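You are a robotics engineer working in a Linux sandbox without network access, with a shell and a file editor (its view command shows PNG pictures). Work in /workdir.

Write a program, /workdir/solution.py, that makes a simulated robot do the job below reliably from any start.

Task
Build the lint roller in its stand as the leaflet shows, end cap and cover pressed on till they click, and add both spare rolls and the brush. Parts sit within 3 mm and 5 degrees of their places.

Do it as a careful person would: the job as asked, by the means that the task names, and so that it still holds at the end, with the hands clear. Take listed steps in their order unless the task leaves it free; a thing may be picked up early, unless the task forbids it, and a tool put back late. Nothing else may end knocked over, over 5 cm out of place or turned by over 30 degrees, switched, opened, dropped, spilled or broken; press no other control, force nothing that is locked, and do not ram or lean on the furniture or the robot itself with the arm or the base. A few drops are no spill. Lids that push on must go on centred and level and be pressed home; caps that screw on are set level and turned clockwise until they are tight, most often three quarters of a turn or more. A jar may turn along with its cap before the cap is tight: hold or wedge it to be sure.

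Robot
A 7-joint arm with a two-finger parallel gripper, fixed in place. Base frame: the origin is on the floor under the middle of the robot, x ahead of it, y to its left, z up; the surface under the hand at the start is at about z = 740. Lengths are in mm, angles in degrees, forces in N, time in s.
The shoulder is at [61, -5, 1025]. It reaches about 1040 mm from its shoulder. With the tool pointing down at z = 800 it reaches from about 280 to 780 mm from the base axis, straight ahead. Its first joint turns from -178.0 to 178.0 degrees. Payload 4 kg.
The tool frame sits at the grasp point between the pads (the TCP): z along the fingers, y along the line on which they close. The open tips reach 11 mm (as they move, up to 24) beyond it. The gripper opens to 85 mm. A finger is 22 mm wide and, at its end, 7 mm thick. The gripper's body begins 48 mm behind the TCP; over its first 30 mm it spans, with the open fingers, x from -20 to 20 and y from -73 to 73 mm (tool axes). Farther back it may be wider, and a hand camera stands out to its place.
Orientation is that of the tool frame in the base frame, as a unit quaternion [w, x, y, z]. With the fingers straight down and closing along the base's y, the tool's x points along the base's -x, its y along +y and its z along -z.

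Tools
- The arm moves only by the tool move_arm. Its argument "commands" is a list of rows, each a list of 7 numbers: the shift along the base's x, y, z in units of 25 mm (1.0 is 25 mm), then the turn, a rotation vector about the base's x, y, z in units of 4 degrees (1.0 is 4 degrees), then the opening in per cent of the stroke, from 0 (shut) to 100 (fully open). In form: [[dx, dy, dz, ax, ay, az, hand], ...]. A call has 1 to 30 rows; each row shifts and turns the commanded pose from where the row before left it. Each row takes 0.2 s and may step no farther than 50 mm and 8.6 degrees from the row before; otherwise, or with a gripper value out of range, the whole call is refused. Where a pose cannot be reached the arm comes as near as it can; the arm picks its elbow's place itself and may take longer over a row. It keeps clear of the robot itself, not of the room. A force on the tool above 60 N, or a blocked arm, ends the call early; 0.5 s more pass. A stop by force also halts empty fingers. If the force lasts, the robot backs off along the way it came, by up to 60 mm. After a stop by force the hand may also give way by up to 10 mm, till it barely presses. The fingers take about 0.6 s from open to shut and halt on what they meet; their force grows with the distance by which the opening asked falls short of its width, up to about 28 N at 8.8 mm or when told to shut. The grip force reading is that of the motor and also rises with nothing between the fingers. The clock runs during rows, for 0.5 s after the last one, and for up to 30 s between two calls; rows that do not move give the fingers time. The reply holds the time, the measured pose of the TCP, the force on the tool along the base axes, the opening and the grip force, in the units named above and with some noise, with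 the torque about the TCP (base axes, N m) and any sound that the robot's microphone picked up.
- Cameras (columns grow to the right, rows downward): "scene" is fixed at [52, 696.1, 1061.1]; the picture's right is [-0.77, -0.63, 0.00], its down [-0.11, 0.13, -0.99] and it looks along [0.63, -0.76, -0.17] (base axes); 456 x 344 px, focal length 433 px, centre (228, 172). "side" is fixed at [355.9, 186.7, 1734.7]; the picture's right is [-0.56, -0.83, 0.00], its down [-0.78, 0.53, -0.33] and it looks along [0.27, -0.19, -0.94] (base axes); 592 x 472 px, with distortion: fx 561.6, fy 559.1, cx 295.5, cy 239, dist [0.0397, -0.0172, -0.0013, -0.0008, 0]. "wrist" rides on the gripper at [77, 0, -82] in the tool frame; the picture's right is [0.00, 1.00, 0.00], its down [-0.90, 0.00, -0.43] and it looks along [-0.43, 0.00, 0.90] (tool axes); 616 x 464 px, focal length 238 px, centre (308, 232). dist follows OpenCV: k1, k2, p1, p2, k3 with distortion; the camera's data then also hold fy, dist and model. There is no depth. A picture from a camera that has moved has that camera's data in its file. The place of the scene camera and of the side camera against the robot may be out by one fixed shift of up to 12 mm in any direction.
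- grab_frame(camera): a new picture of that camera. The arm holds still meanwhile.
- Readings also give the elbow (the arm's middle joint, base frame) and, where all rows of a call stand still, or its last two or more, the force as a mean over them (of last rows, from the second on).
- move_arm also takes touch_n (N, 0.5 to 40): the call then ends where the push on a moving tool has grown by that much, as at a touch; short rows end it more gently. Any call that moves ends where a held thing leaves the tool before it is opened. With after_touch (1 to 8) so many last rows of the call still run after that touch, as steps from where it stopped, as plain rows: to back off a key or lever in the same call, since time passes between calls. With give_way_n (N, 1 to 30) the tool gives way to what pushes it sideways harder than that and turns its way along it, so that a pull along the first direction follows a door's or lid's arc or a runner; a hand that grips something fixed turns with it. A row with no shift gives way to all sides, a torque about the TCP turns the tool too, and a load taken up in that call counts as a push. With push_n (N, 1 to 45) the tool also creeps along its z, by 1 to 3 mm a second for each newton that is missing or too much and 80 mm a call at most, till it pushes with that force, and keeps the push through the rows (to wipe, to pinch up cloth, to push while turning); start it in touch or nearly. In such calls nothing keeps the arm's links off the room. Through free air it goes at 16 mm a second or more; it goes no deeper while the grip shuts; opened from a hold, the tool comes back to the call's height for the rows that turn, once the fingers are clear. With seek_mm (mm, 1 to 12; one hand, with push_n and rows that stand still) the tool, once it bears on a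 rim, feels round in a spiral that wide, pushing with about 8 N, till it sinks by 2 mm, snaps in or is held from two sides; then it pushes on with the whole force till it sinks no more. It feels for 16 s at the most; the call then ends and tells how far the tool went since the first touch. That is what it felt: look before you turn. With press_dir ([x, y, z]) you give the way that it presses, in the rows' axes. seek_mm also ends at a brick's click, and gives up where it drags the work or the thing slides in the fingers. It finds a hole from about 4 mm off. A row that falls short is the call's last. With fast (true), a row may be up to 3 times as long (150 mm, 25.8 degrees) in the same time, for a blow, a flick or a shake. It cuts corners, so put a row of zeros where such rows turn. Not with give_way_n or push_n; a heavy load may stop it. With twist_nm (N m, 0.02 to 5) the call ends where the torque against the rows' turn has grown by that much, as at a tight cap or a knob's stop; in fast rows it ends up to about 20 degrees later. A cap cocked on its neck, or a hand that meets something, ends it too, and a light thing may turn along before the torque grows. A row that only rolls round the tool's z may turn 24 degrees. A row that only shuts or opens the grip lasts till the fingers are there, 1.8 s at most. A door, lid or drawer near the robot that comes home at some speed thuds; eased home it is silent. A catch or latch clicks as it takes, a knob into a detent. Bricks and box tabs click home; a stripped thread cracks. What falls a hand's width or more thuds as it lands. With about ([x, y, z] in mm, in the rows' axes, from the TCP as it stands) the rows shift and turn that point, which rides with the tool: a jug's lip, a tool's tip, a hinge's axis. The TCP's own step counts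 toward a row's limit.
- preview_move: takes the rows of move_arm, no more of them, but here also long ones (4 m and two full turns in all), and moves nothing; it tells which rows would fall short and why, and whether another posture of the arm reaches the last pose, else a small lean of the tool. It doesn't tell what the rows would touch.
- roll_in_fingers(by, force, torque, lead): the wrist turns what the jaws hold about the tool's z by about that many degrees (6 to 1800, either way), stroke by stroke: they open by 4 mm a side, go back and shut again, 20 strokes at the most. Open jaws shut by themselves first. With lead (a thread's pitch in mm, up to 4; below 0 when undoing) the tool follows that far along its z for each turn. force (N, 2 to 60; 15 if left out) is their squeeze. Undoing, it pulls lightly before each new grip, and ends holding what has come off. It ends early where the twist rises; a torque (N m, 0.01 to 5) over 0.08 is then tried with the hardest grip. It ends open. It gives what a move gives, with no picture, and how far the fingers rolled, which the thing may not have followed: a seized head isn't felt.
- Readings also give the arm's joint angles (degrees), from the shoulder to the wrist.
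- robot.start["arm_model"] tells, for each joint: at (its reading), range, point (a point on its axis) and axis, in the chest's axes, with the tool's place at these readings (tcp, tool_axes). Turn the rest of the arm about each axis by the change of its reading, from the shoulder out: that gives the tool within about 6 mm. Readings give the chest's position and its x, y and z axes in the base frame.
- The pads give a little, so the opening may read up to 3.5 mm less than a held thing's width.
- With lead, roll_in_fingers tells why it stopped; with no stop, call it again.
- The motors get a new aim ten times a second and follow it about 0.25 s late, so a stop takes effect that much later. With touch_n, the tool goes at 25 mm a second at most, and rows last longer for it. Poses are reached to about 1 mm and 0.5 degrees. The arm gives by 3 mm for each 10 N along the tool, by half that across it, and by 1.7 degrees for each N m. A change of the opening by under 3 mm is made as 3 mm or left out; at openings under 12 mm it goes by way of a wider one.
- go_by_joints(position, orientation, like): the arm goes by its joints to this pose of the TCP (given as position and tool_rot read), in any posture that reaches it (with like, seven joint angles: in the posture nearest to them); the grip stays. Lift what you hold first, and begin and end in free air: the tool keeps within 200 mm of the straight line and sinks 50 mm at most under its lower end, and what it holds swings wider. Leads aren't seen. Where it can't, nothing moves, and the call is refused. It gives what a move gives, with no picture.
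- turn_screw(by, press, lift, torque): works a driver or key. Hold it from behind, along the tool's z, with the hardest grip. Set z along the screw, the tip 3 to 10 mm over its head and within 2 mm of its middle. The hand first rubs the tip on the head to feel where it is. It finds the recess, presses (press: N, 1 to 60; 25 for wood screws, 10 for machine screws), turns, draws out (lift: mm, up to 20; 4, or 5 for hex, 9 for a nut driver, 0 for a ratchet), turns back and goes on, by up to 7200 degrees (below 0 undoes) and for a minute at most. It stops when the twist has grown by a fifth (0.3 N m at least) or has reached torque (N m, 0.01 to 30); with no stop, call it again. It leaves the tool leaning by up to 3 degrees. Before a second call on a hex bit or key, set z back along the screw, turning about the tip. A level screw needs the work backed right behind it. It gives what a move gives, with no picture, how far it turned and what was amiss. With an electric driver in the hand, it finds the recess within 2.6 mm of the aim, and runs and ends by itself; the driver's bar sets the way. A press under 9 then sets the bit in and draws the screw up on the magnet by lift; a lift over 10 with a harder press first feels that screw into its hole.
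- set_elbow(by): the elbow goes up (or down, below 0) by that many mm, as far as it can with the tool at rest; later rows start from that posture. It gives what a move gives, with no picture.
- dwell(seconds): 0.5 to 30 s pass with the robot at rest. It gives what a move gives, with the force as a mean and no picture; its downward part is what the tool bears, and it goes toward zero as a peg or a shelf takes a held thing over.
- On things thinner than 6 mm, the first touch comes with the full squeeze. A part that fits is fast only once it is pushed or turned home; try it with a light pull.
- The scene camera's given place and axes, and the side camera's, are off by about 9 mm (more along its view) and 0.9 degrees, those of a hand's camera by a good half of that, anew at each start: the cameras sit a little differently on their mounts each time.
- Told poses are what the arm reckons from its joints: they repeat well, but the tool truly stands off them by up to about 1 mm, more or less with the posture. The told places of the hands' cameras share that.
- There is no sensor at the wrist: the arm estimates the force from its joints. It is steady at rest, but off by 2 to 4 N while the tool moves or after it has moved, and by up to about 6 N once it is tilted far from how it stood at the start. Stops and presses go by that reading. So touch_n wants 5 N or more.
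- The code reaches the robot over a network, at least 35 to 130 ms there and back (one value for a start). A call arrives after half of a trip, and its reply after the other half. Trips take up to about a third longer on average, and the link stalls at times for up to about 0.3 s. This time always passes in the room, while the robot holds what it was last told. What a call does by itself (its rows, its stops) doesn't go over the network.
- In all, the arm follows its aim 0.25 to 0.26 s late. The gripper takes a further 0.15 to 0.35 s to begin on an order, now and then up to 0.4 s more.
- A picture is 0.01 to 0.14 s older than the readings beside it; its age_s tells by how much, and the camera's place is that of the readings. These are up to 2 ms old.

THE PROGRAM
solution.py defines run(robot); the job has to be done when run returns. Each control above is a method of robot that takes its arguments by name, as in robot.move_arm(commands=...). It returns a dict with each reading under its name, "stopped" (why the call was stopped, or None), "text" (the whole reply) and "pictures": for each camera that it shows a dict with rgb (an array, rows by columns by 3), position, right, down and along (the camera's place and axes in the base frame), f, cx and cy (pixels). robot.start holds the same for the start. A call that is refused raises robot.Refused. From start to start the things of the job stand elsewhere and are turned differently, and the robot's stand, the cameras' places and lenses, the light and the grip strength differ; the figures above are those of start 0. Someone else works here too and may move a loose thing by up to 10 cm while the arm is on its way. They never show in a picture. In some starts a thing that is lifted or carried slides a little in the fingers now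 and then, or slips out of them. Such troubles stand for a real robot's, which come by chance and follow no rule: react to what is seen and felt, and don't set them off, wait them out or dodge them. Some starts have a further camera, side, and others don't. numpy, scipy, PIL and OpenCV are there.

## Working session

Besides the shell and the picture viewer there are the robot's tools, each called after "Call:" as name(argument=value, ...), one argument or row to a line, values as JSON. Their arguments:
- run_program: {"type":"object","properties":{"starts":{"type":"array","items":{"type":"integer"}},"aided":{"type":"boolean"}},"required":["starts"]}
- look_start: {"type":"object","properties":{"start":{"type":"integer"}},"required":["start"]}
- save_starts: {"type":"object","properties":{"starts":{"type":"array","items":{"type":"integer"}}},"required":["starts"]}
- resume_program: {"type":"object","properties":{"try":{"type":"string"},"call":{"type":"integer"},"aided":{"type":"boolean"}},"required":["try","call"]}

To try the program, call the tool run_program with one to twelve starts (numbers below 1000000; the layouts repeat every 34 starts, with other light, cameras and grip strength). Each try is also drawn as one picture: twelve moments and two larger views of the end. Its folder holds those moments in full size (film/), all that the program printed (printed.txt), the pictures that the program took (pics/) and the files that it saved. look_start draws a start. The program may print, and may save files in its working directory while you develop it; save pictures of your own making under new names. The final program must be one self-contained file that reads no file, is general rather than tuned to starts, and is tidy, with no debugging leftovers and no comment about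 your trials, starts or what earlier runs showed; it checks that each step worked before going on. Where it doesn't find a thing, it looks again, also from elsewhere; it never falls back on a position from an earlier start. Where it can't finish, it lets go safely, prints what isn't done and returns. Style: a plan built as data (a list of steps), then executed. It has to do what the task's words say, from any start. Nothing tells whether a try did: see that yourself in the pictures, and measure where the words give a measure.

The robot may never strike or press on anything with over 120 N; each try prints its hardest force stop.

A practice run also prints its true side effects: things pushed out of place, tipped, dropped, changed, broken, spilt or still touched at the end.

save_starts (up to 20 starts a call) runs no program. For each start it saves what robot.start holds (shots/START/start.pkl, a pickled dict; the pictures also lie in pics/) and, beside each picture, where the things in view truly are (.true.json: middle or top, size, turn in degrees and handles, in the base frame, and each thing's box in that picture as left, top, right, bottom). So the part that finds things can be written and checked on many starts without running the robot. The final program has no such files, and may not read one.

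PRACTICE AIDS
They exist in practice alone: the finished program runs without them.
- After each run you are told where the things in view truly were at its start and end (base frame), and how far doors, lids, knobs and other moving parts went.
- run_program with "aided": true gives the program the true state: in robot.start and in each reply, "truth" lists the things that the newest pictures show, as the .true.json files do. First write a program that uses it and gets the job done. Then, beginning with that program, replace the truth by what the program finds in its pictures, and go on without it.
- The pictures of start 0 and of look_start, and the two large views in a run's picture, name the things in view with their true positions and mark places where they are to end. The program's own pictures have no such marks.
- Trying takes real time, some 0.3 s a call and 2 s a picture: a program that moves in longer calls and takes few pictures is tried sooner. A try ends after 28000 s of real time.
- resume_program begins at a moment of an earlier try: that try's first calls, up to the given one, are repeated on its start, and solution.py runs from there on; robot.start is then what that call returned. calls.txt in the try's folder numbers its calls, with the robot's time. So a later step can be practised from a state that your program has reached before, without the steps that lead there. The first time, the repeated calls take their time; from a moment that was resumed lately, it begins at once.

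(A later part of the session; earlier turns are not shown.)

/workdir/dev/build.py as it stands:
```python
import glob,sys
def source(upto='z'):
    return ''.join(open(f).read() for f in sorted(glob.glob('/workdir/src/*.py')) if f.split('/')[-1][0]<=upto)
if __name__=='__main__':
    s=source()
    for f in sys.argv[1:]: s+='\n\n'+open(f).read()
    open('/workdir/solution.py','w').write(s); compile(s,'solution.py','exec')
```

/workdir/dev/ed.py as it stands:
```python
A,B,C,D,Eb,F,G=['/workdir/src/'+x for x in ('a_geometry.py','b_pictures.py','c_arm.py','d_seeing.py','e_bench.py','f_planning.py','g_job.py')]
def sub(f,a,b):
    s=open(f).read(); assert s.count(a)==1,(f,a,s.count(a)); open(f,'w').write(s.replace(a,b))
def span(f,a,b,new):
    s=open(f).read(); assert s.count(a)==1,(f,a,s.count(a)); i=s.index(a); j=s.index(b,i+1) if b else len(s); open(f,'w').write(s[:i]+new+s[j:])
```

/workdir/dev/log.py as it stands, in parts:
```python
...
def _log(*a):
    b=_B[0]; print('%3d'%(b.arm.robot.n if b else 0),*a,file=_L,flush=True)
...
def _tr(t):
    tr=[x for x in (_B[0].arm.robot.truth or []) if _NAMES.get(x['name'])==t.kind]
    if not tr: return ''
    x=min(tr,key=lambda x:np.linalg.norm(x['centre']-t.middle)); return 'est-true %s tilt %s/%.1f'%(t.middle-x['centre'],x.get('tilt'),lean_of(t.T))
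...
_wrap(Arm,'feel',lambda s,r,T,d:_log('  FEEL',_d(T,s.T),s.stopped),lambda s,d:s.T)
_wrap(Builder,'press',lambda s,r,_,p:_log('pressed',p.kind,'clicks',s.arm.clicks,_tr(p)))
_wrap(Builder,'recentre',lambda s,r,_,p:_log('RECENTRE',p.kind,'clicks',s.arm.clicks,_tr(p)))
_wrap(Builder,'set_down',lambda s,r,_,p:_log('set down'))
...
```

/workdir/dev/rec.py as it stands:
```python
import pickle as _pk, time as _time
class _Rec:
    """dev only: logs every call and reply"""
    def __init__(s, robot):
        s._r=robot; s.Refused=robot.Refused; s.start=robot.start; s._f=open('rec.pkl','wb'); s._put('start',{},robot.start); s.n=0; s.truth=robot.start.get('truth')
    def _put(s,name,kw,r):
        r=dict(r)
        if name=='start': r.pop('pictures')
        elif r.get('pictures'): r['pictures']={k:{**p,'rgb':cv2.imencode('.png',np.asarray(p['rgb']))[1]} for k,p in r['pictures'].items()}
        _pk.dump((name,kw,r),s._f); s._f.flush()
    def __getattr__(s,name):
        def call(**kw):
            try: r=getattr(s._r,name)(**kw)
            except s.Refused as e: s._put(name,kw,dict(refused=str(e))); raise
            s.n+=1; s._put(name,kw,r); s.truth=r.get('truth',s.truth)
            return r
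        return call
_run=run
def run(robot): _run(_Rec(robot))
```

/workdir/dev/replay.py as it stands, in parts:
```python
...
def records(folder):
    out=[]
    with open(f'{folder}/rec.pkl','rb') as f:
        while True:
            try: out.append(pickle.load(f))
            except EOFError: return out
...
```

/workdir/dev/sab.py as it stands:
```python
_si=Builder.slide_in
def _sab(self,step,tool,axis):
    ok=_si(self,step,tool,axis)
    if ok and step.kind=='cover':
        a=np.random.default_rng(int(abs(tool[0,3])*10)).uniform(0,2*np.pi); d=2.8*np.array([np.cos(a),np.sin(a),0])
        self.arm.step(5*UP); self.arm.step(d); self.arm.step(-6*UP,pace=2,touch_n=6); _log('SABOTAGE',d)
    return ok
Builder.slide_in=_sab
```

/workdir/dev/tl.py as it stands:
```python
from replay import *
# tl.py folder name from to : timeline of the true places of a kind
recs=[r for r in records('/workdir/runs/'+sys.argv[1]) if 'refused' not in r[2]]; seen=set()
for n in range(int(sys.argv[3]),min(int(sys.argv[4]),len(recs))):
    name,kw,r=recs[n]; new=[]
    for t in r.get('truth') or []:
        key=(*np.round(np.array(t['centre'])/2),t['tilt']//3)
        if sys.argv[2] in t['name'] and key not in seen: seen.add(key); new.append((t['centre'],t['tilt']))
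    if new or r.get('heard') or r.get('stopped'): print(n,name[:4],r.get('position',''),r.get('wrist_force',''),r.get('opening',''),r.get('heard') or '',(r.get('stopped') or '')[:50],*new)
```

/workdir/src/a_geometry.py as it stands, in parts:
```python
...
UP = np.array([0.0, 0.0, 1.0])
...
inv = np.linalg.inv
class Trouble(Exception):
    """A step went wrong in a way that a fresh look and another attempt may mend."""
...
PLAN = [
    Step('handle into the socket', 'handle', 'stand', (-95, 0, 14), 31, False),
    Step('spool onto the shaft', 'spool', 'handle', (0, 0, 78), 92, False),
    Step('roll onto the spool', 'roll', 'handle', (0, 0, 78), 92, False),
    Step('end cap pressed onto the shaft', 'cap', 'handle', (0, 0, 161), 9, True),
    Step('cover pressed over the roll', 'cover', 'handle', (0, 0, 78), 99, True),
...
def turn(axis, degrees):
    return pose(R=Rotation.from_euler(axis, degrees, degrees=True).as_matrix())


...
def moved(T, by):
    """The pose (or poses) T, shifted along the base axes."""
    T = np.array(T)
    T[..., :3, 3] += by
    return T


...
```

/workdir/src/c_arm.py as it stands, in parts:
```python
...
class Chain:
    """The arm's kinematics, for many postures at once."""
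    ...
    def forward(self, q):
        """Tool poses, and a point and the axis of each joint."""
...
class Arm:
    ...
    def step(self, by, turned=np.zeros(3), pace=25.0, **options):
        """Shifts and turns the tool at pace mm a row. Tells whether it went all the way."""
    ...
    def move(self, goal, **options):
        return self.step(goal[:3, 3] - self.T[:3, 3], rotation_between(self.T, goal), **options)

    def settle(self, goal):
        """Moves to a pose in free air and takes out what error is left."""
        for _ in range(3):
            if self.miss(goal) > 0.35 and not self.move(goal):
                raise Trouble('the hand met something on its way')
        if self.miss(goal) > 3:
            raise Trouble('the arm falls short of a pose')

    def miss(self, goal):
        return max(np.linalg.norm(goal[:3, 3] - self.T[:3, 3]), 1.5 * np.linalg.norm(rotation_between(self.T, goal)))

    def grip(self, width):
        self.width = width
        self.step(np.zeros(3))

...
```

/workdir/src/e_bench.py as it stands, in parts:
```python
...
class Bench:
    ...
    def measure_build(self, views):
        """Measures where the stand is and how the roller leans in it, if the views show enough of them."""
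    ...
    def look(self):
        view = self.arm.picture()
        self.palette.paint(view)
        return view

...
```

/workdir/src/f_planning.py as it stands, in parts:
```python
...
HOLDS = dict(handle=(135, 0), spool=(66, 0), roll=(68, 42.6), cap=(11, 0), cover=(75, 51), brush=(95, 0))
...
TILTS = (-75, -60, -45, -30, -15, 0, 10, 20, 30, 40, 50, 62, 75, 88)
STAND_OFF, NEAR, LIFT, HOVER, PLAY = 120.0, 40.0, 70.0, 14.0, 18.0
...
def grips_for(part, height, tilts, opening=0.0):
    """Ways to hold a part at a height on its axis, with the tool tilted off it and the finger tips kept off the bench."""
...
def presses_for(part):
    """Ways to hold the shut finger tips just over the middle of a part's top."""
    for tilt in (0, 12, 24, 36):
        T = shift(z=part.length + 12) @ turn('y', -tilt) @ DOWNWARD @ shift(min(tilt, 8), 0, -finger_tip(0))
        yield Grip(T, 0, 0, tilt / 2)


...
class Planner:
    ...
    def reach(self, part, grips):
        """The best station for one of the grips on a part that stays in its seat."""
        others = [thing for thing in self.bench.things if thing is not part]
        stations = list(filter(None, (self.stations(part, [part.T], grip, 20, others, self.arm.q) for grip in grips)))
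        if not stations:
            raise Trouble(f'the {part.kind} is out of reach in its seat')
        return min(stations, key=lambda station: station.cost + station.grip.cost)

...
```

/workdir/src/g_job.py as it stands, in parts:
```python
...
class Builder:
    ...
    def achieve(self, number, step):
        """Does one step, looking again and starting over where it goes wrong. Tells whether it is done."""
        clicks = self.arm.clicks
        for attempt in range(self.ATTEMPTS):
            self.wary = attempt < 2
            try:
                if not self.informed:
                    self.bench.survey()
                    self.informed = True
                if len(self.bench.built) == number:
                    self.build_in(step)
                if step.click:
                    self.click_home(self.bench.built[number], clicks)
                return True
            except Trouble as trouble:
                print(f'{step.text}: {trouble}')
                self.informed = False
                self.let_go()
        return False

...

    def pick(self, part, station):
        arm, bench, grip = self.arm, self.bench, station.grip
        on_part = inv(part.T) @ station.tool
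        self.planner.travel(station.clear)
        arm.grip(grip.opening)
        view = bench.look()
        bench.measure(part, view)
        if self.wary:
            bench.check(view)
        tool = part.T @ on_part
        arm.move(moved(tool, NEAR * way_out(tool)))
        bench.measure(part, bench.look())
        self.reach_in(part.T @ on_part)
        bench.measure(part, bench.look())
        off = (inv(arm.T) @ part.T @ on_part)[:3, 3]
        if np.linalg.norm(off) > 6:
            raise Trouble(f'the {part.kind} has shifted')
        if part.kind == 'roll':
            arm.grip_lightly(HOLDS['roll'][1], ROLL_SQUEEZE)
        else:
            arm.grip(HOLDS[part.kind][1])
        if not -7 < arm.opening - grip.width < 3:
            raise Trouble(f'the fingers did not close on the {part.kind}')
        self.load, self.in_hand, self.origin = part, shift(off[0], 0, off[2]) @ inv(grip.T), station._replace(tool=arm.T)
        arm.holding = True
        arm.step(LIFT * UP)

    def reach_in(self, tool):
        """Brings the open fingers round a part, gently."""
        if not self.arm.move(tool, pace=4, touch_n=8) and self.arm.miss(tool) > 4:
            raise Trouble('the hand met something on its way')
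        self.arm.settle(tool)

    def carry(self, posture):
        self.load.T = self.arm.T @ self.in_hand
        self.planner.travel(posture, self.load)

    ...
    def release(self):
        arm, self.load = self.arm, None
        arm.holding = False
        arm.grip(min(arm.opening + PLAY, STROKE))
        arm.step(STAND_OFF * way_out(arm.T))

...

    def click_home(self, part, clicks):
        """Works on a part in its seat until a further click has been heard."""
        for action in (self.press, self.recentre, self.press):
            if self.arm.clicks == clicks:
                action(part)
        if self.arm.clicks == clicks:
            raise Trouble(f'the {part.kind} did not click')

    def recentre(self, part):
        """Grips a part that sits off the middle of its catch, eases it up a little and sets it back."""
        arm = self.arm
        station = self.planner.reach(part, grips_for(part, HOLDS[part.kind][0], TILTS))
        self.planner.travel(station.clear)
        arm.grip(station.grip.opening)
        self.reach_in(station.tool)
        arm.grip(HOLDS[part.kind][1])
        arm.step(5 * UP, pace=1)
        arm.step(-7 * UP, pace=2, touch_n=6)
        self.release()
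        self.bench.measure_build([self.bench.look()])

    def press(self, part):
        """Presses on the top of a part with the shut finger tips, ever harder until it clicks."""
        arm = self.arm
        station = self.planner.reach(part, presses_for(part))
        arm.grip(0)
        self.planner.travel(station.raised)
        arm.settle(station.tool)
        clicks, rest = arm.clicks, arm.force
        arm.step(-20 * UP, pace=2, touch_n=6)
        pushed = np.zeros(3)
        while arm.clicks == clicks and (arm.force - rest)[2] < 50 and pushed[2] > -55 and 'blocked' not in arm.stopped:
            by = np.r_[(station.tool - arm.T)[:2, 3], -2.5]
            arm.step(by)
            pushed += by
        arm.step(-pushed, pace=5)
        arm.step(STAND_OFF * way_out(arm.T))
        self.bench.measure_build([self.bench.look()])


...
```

```bash
cd /workdir/dev; sed -n '/== step 3/,$p' ../runs/026_start71/log.txt | head -50 | cut -c1-210; python3 tl.py 026_start71 cover 140 420
```

```text
140 == step 3 True 44s
145   measure cover [-0.55  0.96  0.  ] [-0.   -0.   -0.12] m 1.00 0.83 0.72 est-true [ 0.51  0.85 -0.12] tilt 90/90.0
147   measure cover [0.57 0.07 0.  ] [-0.   -0.    0.26] m 1.00 0.70 0.67 est-true [ 1.    0.69 -0.12] tilt 90/90.0
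152   measure cover [-0.1  -0.23 -0.  ] [0.   0.   0.07] m 0.84 0.61 0.58 est-true [ 0.88  0.4  -0.12] tilt 90/90.0
154 picked cover cost 61 tilt 15 op 52.8 17.9 ask 51.0 [ -3.  62. -42.  56.  29.  61. 133.]
157 insert TROUBLE the part slipped out of the fingers
157 build_in TROUBLE the part slipped out of the fingers
188   build [-0.54  0.21 -0.01] [-0.   -0.    0.03] m 5.12 0.97 0.82 tip [-0.12  0.18 -0.01] off [ 0.02  1.25 -0.34] m 1.49 0.75 0.78
188   confirm cover True m 4.01 0.08 0.48 est-true [-290.18 -245.59  116.53] tilt 91/0.7
188 survey 13 level 739.8 5 stan(707,-211,0) leaf(887,-94,29) roll(600,-150,0) roll(530,-126,0) brus(600,-238,0)
213   build [-0.13 -0.04 -0.  ] [-0.   -0.    0.08] m 0.79 0.98 0.87 tip [-0.35 -0.28  0.  ] off [ 0.29  1.2  -0.34] m 0.08 0.00 1.00
213 pressed cover clicks 1 est-true [-290.52 -245.81  116.53] tilt 91/0.7
226   build [ 0.53 -0.19  0.01] [-0.   -0.   -0.08] m 0.77 0.97 0.90 tip [0.09 0.04 0.01] off [ 0.14  0.6  -0.33] m 0.08 0.30 1.00
226 RECENTRE cover clicks 1 est-true [-290.3  -245.83  116.54] tilt 91/0.4
252   build [-0.27  0.3   0.  ] [-0.   -0.    0.02] m 0.79 0.98 0.86 tip [-0.16  0.23  0.  ] off [ 0.18  0.75 -0.33] m 0.08 0.00 1.00
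252 pressed cover clicks 1 est-true [-290.49 -245.58  116.55] tilt 91/0.5
252 click_home TROUBLE the cover did not click
283   build [-0.15 -0.04  0.01] [-0.   -0.   -0.02] m 5.15 0.96 0.84 tip [ 0.36 -0.15  0.  ] off [ 0.21  1.25 -0.34] m 1.48 0.74 0.79
283 survey 13 level 739.8 5 stan(707,-211,0) leaf(887,-89,29) roll(600,-150,0) roll(530,-126,0) brus(600,-238,0)
307   build [-0.17 -0.04  0.  ] [-0.    0.   -0.02] m 0.79 0.98 0.87 tip [-0.26  0.11  0.  ] off [ 0.08  1.09 -0.34] m 0.08 0.00 1.00
307 pressed cover clicks 1 est-true [-290.45 -245.64  116.55] tilt 91/0.6
319   build [0.5  0.18 0.  ] [-0.   -0.   -0.08] m 0.77 0.97 0.93 tip [0.02 0.1  0.01] off [ 0.23  0.5  -0.33] m 0.08 0.19 0.98
319 RECENTRE cover clicks 1 est-true [-290.29 -245.52  116.56] tilt 91/0.4
344   build [-0.54 -0.09  0.01] [-0.  -0.   0.1] m 0.79 0.99 0.86 tip [-0.51 -0.31  0.  ] off [ 0.44  0.74 -0.33] m 0.08 0.00 1.00
344 pressed cover clicks 1 est-true [-290.85 -245.77  116.56] tilt 91/0.5
344 click_home TROUBLE the cover did not click
375   build [ 0.4  -0.18 -0.01] [ 0. -0.  0.] m 5.19 0.97 0.83 tip [ 0.72 -0.15 -0.01] off [ 0.36  1.05 -0.34] m 1.47 0.75 0.81
375 survey 13 level 739.8 5 stan(708,-211,0) leaf(887,-89,29) roll(600,-150,0) roll(530,-126,0) brus(600,-238,0)
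400   build [-0.5 -0.1  0. ] [-0.   -0.    0.09] m 0.79 0.98 0.85 tip [-0.34  0.26  0.  ] off [-0.02  1.29 -0.34] m 0.08 0.00 1.00
400 pressed cover clicks 1 est-true [-290.61 -245.76  116.55] tilt 91/0.6
412   build [0.54 0.03 0.  ] [-0.   0.  -0.1] m 0.77 0.96 0.90 tip [-0.02 -0.13  0.01] off [ 0.23  0.59 -0.33] m 0.08 0.07 1.00
412 RECENTRE cover clicks 1 est-true [-290.46 -245.85  116.56] tilt 91/0.4
436   build [ 0.04 -0.15  0.  ] [-0.   -0.   -0.06] m 0.79 0.98 0.85 tip [ 0.51  0.19 -0.  ] off [-0.18  0.9  -0.34] m 0.08 0.00 1.00
436 pressed cover clicks 1 est-true [-290.04 -245.75  116.56] tilt 91/0.5
436 click_home TROUBLE the cover did not click
467   build [-0.2  0.2  0. ] [-0.   -0.    0.02] m 5.14 0.97 0.82 tip [-0.02 -0.34 -0.  ] off [ 0.32  1.19 -0.34] m 1.50 0.76 0.81
467 survey 13 level 739.8 5 stan(707,-211,0) leaf(902,-84,29) roll(600,-150,0) roll(530,-126,0) brus(600,-238,0)
491   build [ 0.11 -0.11 -0.  ] [-0.   -0.   -0.03] m 0.79 0.99 0.84 tip [0.02 0.33 0.  ] off [-0.1   0.98 -0.34] m 0.08 0.00 1.00
491 pressed cover clicks 1 est-true [-290.03 -245.74  116.56] tilt 91/0.5
503   build [ 0.2  -0.03  0.01] [-0.   -0.   -0.13] m 0.77 0.97 0.90 tip [-0.43 -0.15  0.01] off [ 0.12  0.16 -0.33] m 0.08 0.10 0.92
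503 RECENTRE cover clicks 1 est-true [-290.26 -245.86  116.57] tilt 91/0.2
528   build [-0.55  0.44  0.  ] [-0.   -0.    0.18] m 0.79 0.98 0.86 tip [-0.9  -0.04  0.  ] off [ 0.66  0.19 -0.33] m 0.08 0.00 1.00
528 pressed cover clicks 1 est-true [-291.15 -245.77  116.57] tilt 91/0.3
528 click_home TROUBLE the cover did not click
559   build [ 0.1  -0.37  0.01] [-0.   -0.    0.01] m 5.29 0.96 0.82 tip [0.64 0.05 0.01] off [ 0.16  0.68 -0.34] m 1.44 0.74 0.79
559 survey 13 level 739.8 5 stan(707,-211,0) leaf(886,-89,29) roll(600,-150,0) roll(530,-126,0) brus(600,-239,0)
583   build [-0.02  0.1   0.  ] [-0.   -0.    0.03] m 0.79 0.97 0.86 tip [ 0.18  0.22 -0.  ] off [ 0.01  0.91 -0.34] m 0.08 0.00 1.00
583 pressed cover clicks 1 est-true [-290.51 -245.65  116.58] tilt 91/0.5
596   build [0.46 0.19 0.01] [-0.   -0.   -0.03] m 0.77 0.98 0.91 tip [0.42 0.38 0.01] off [-0.17  0.8  -0.34] m 0.08 0.11 0.93
596 RECENTRE cover clicks 1 est-true [-290.08 -245.31  116.58] tilt 91/0.5
140 grab      ([738.0, 201.0, 767.0], 90)
153 move [717.7, 208.1, 770.1] [-0.3, 0.2, 1.0] 52.8   ([738.0, 202.0, 767.0], 90)
154 move [717.9, 207.5, 840.1] [-0.7, 1.7, -0.4] 52.8   ([739.0, 201.0, 837.0], 90)
155 go_b [717.4, 208.4, 1020.3] [-0.4, -0.2, -0.2] 52.8   ([738.0, 202.0, 1018.0], 90)
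156 go_b [818.0, 324.5, 1054.6] [-2.5, -1.1, -1.6] 52.8   ([824.0, 309.0, 1041.0], 55)
157 go_b [846.4, 152.4, 1081.2] [-1.7, -1.5, -2.4] 51.2 thud the held thing left the tool; the commanded pose i ([1020.0, 128.0, 777.0], 101)
158 move [846.0, 156.7, 1081.7] [-1.3, -1.1, -1.5] 69.2   ([1014.0, 128.0, 768.0], 91)
210 move [729.4, -118.3, 956.9] [-0.7, 0.2, 2.0] 0.0  stopped in row 1: the arm was blocked; the command
249 move [728.3, -118.7, 957.0] [-2.0, 0.6, 4.7] 0.0  stopped in row 1: the arm was blocked; the command
304 move [729.0, -118.5, 956.9] [-1.7, 0.3, 2.2] 0.0  stopped in row 1: the arm was blocked; the command
341 move [728.8, -118.1, 956.9] [-1.7, -0.6, 1.8] 0.0  stopped in row 1: the arm was blocked; the command
397 move [729.0, -118.6, 957.0] [-1.1, 0.3, 3.6] 0.0  stopped in row 1: the arm was blocked; the command
```

```bash
cd /workdir/dev; python3 - <<'E'
from replay import *
recs=[r for r in records('/workdir/runs/026_start71') if 'refused' not in r[2]]
print([n for n in range(157,190) if recs[n][0]=='grab_frame' and any('cover' in t['name'] for t in recs[n][2]['truth'])])
E
cat show.py; ls ../runs/026_start71/film
```

```text
[163, 165, 167, 169, 171, 174, 176, 178, 180, 182, 184, 186, 188]
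from replay import *
# show.py folder cols scale call...
recs=[r for r in records('/workdir/runs/'+sys.argv[1]) if 'refused' not in r[2]]; ims=[]; names=[]
for n in map(int,sys.argv[4:]):
    name,kw,r=recs[n]
    if name!='grab_frame':
        print(n,name,{k:(v if k!='commands' else (len(v),np.round(v[0],2))) for k,v in kw.items()},r['position'],r['wrist_force'],r['opening'],r['stopped'],r.get('heard')); continue
    im=cv2.imdecode(r['pictures']['wrist']['rgb'],1); ims.append((255*(im/255.)**.7).astype(np.uint8)); names.append(n)
if ims: mont(ims,int(sys.argv[2]),scale=float(sys.argv[3]),names=names)
00_0s.png
01_45s.png
02_79s.png
03_108s.png
04_153s.png
05_213s.png
06_298s.png
07_419s.png
08_580s.png
09_680s.png
10_794s.png
11_893s.png
```

View /workdir/runs/026_start71/film.png

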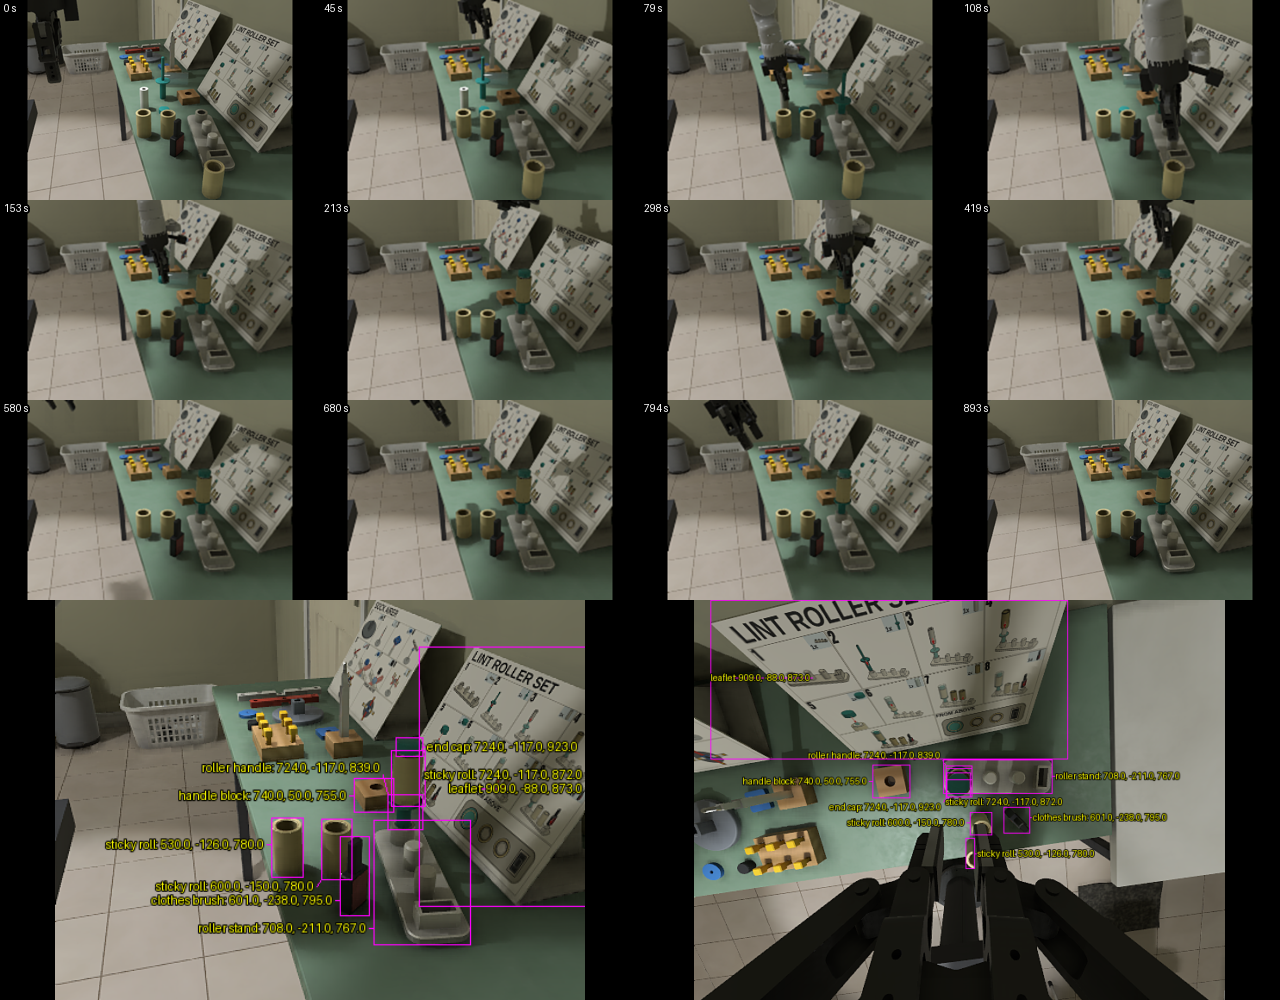

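```bash
cd /workdir/dev; python3 - <<'E'
from ed import *
sub(G,"""    def pick(self, part, station):
        arm, bench, grip""","""    def pick(self, part, station):
        self.take_hold(part, station)
        self.arm.step(LIFT * UP)

    def take_hold(self, part, station):
        \"\"\"Closes in on a part, measuring it on the way, and grips it.\"\"\"
        arm, bench, grip""")
sub(G,"""        arm.holding = True
        arm.step(LIFT * UP)
""","""        arm.holding = True
""")
sub(G,"""        self.reach_in(part.T @ on_part)
""","""        tool = part.T @ on_part
        if not arm.move(tool, pace=4, touch_n=8) and arm.miss(tool) > 4:
            raise Trouble('the hand met something on its way')
        arm.settle(tool)
""")
span(G,"    def reach_in(self, tool):","    def carry(self","")
span(G,"    def recentre(self, part):","    def press(self","""    def recentre(self, part):
        \"\"\"Takes hold of a part that may sit off the middle of its catch, eases it up and sets it back centred.\"\"\"
        arm, seat = self.arm, part.T
        station = self.planner.reach(part, grips_for(part, HOLDS[part.kind][0], TILTS))
        try:
            self.take_hold(part, station)
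        finally:
            part.T = seat
        arm.step(5 * UP, pace=1)
        arm.settle(moved(seat @ turn('z', station.spin) @ inv(self.in_hand), 5 * UP))
        arm.step(-7 * UP, pace=2, touch_n=6)
        self.release()
        self.bench.measure_build([self.bench.look()])

""")
sub(G,"""        arm.step(-20 * UP, pace=2, touch_n=6)
        pushed""","""        arm.step(-20 * UP, pace=2, touch_n=6)
        if (station.tool - arm.T)[2, 3] > 15.5:
            self.bench.built.remove(part)
            raise Trouble(f'the {part.kind} is not in its seat')
        pushed""")
E
python3 - <<'E'
from replay import *
# depth of first touch below the press station, over all recorded presses
out=[]
for f in sorted(glob.glob('/workdir/runs/02[036]_*')+glob.glob('/workdir/runs/019_*')):
    recs=[r for r in records(f) if 'refused' not in r[2]]
    for n,(name,kw,r) in enumerate(recs):
        if name=='move_arm' and kw.get('touch_n')==6 and r['opening']<1 and len(kw['commands'])==11:
            out.append((round(recs[n-1][2]['position'][2]-r['position'][2],1),f[-11:],n))
out.sort(); print([o[0] for o in out]); print(out[-16:])
E
```

```text
[8.4, 8.4, 8.5, 8.6, 8.7, 8.8, 8.8, 8.8, 8.9, 8.9, 8.9, 8.9, 9.0, 9.0, 9.0, 9.1, 9.1, 9.1, 9.2, 9.2, 9.3, 9.4, 9.4, 9.4, 9.5, 9.5, 9.5, 9.5, 9.5, 9.5, 9.5, 9.5, 9.5, 9.5, 9.6, 9.6, 9.6, 9.6, 9.6, 9.7, 9.7, 9.7, 9.7, 9.7, 9.7, 9.7, 9.7, 9.8, 9.8, 9.8, 9.8, 9.8, 9.8, 9.8, 9.9, 9.9, 9.9, 10.0, 10.0, 10.0, 10.0, 10.0, 10.0, 10.1, 10.1, 10.2, 10.2, 10.2, 10.2, 10.2, 10.2, 10.2, 10.3, 10.3, 10.3, 10.3, 10.3, 10.3, 10.4, 10.4, 10.4, 10.4, 10.4, 10.4, 10.4, 10.5, 10.5, 10.5, 10.5, 10.6, 10.6, 10.6, 10.7, 10.8, 10.9, 10.9, 10.9, 10.9, 10.9, 10.9, 10.9, 11.0, 11.0, 11.1, 11.1, 11.1, 11.3, 17.0, 17.2, 17.4, 17.4, 18.0, 18.3, 18.5, 18.5, 18.6, 18.7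, 19.2, 19.8]
[(11.1, '020_start55', 180), (11.1, '023_start66', 334), (11.1, '026_start68', 366), (11.3, '026_start68', 738), (17.0, '026_start71', 382), (17.2, '026_start71', 289), (17.4, '026_start71', 326), (17.4, '026_start71', 473), (18.0, '026_start71', 195), (18.3, '026_start71', 603), (18.5, '026_start71', 233), (18.5, '026_start71', 659), (18.6, '026_start71', 696), (18.7, '026_start71', 565), (19.2, '026_start71', 510), (19.8, '026_start71', 418)]
```

```bash
cd /workdir/dev; python3 - <<'E'
from ed import *
sub(G,"self.click_home(self.bench.built[number], clicks)","self.click_home(number, clicks)")
span(G,"    def click_home(self","        arm.grip(0)\n","""    def click_home(self, number, clicks):
        \"\"\"Works on a step's part in its seat until a further click has been heard.\"\"\"
        for action in (self.press, self.recentre, self.press):
            if self.arm.clicks == clicks:
                action(number)
        if self.arm.clicks == clicks:
            raise Trouble(f'the {PLAN[number].kind} did not click')

    def recentre(self, number):
        \"\"\"Takes hold of a part that may sit off the middle of its catch, eases it up and sets it back centred.\"\"\"
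        arm, part, seat = self.arm, self.bench.built[number], self.bench.seat(PLAN[number])
        station = self.planner.reach(part, grips_for(part, HOLDS[part.kind][0], TILTS))
        self.take_hold(part, station)
        arm.step(5 * UP, pace=1)
        arm.settle(moved(seat @ turn('z', station.spin) @ inv(self.in_hand), 5 * UP))
        arm.step(-7 * UP, pace=2, touch_n=6)
        part.T = seat
        self.release()
        self.bench.measure_build([self.bench.look()])

    def press(self, number):
        \"\"\"Presses on the top of a part with the shut finger tips, ever harder until it clicks.\"\"\"
        arm, part = self.arm, self.bench.built[number]
        station = self.planner.reach(part, presses_for(part))
""")
sub(G,"""> 15.5:
            self.bench.built.remove(part)
""","""> 14:
            del self.bench.built[number:]
""")
sub('/workdir/dev/log.py',"lambda s,r,_,p:_log('pressed',p.kind,'clicks',s.arm.clicks,_tr(p))","lambda s,r,_,k:_log('pressed',PLAN[k].kind,'clicks',s.arm.clicks,_tr(s.bench.built[k]))")
sub('/workdir/dev/log.py',"lambda s,r,_,p:_log('RECENTRE',p.kind,'clicks',s.arm.clicks,_tr(p))","lambda s,r,_,k:_log('RECENTRE',PLAN[k].kind,'clicks',s.arm.clicks,_tr(s.bench.built[k]))")
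sub('/workdir/dev/sab.py',"d=2.8*","d=3.5*")
E
sed -n '/== step 3/,/== step 4/p' ../runs/026_start77/log.txt | cut -c1-170; python3 show.py 026_start71 3 0.68 163 165 167 169 171 174 176 178 180
```

```text
142 == step 3 True 43s
146   measure cover [-0.39 -0.29  0.  ] [-0.   -0.   -0.32] m 1.00 0.95 0.68 est-true [-0.06 -0.66 -0.49] tilt 90/90.0
148   measure cover [0.17 0.18 0.  ] [-0.  -0.  -0.2] m 1.00 0.91 0.67 est-true [ 0.29 -0.47 -0.49] tilt 90/90.0
153   measure cover [ 0.75 -0.53  0.  ] [-0.   -0.    0.42] m 0.85 0.89 0.45 est-true [ 0.66 -1.   -0.49] tilt 90/90.0
155 picked cover cost 11 tilt 2 op 54.5 17.6 ask 51.0 [ 29.  58. -13.  53.  13.  72.  50.]
159   load cover [ 0.12 -0.   -2.02] [-0.   -1.48 -0.  ]  -> m 0.76 0.58 0.62 est-true [-0.52  0.09 -0.94] tilt 1/1.6
159   build [0. 0. 0.] [0. 0. 0.] m 0.00 0.00 0.00 tip [0. 0. 0.] off [ 0.06  1.77 -0.39] m 0.00 0.00 0.00
164   load cover [0. 0. 0.] [0. 0. 0.]  -> m 0.74 0.58 0.64 est-true [-0.6   1.02 -0.28] tilt 2/0.9
164   build [0. 0. 0.] [0. 0. 0.] m 0.00 0.00 0.00 tip [0. 0. 0.] off [ 0.06  1.77 -0.39] m 0.00 0.00 0.00
165 slid cover True [ 1.19 -1.08  2.25] [-0.14  0.03  0.  ] F [0.1 0.2 3.6] stopped in row 22: the force on the tool changed b clicks 1 [-41.  93. -69.  61. -14.  71. 110
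168 SABOTAGE [-2.8   0.08  0.  ]
171   build [0. 0. 0.] [0. 0. 0.] m 0.07 1.00 0.59 tip [0. 0. 0.] off [ 0.06  1.77 -0.39] m 0.27 0.43 0.42
171   confirm cover True m 0.68 0.31 0.21 est-true [ 1.63 -1.   -2.11] tilt 0/0.7
171   build [0. 0. 0.] [0. 0. 0.] m 0.07 1.00 0.59 tip [0. 0. 0.] off [ 0.06  1.77 -0.39] m 0.27 0.43 0.42
190   build [-0.66 -0.36  0.  ] [-0.   -0.   -0.01] m 0.79 0.98 0.86 tip [-1.27 -0.06  0.01] off [-0.25  1.15 -0.39] m 0.08 0.00 0.85
190 pressed cover clicks 2 est-true [-0.49 -1.14 -1.11] tilt 0/0.5
190 == step 4 True 55s
```

View /workdir/v.png

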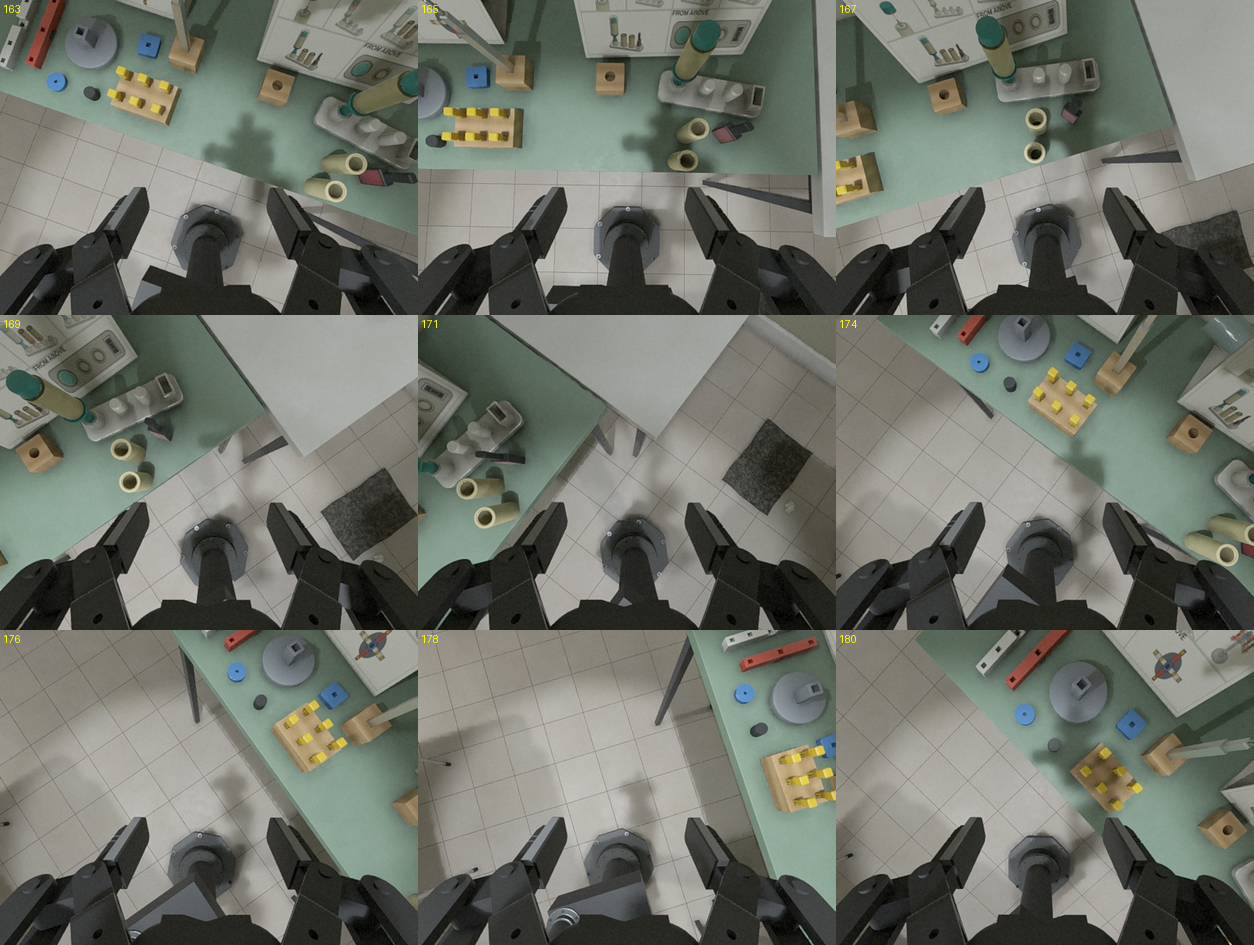

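```bash
cd /workdir/dev; python3 - <<'E'
from replay import *
rows=[]
for f in sorted(glob.glob('/workdir/runs/02[036]_*')):
    recs=[r for r in records(f) if 'refused' not in r[2]]; ch=Chain(recs[0][2])
    for l in open(f+'/log.txt'):
        if 'picked' in l:
            n=int(l.split()[0]); kind=l.split()[2]; q=[recs[n][2]['joint angles']]; k=n+1
            while recs[k][0]=='go_by_joints': q.append(recs[k][2]['joint angles']); k+=1
            if len(q)<2: continue
            P=np.vstack([ch.forward(np.linspace(a,b,15))[0][:,:3,3] for a,b in zip(np.array(q[:-1]),np.array(q[1:]))])
            d=P[-1,:2]-P[0,:2]; t=np.clip((P[:,:2]-P[0,:2])@d/max(d@d,1),0,1); dev=np.linalg.norm(P[:,:2]-P[0,:2]-t[:,None]*d,axis=1).max()
            rows.append((kind,dev,P[:,2].max()-max(P[0,2],P[-1,2]),P[:,2].max()-740,recs[k-1][2]['clock']-recs[n][2]['clock'],P[:,0].min(),P[:,0].max()))
for kind in 'handle spool roll cap cover brush'.split():
    a=np.array([r[1:] for r in rows if r[0]==kind]); print(kind,len(a),'dev',np.percentile(a[:,0],[50,90,100]).round(),'extra h',np.percentile(a[:,1],[50,90,100]).round(),'h',np.percentile(a[:,2],[50,90]).round(),'t',np.percentile(a[:,3],[50,90]).round(1),'xmax',np.percentile(a[:,5],[50,90,100]).round())
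E
```

```text
handle 33 dev [16. 34. 42.] extra h [ 40.  51. 100.] h [248. 261.] t [4.  5.7] xmax [691. 762. 866.]
spool 32 dev [17. 27. 29.] extra h [50. 51. 52.] h [317. 318.] t [4.3 5.1] xmax [655. 768. 800.]
roll 91 dev [ 19.  37. 127.] extra h [ 50. 109. 302.] h [248. 318.] t [4.3 7.2] xmax [694. 768. 849.]
cap 33 dev [17. 33. 55.] extra h [ 50.  52. 111.] h [276. 277.] t [4.5 5.5] xmax [701. 756. 798.]
cover 36 dev [ 60. 184. 232.] extra h [110. 112. 260.] h [390. 393.] t [ 8.6 16.2] xmax [720. 807. 849.]
brush 28 dev [10. 45. 66.] extra h [ 41.  98. 161.] h [209. 267.] t [4.7 7.5] xmax [650. 760. 823.]
```

```bash
cd /workdir; python3 dev/build.py dev/log.py dev/sab.py dev/rec.py
```

```text
(no output)
```

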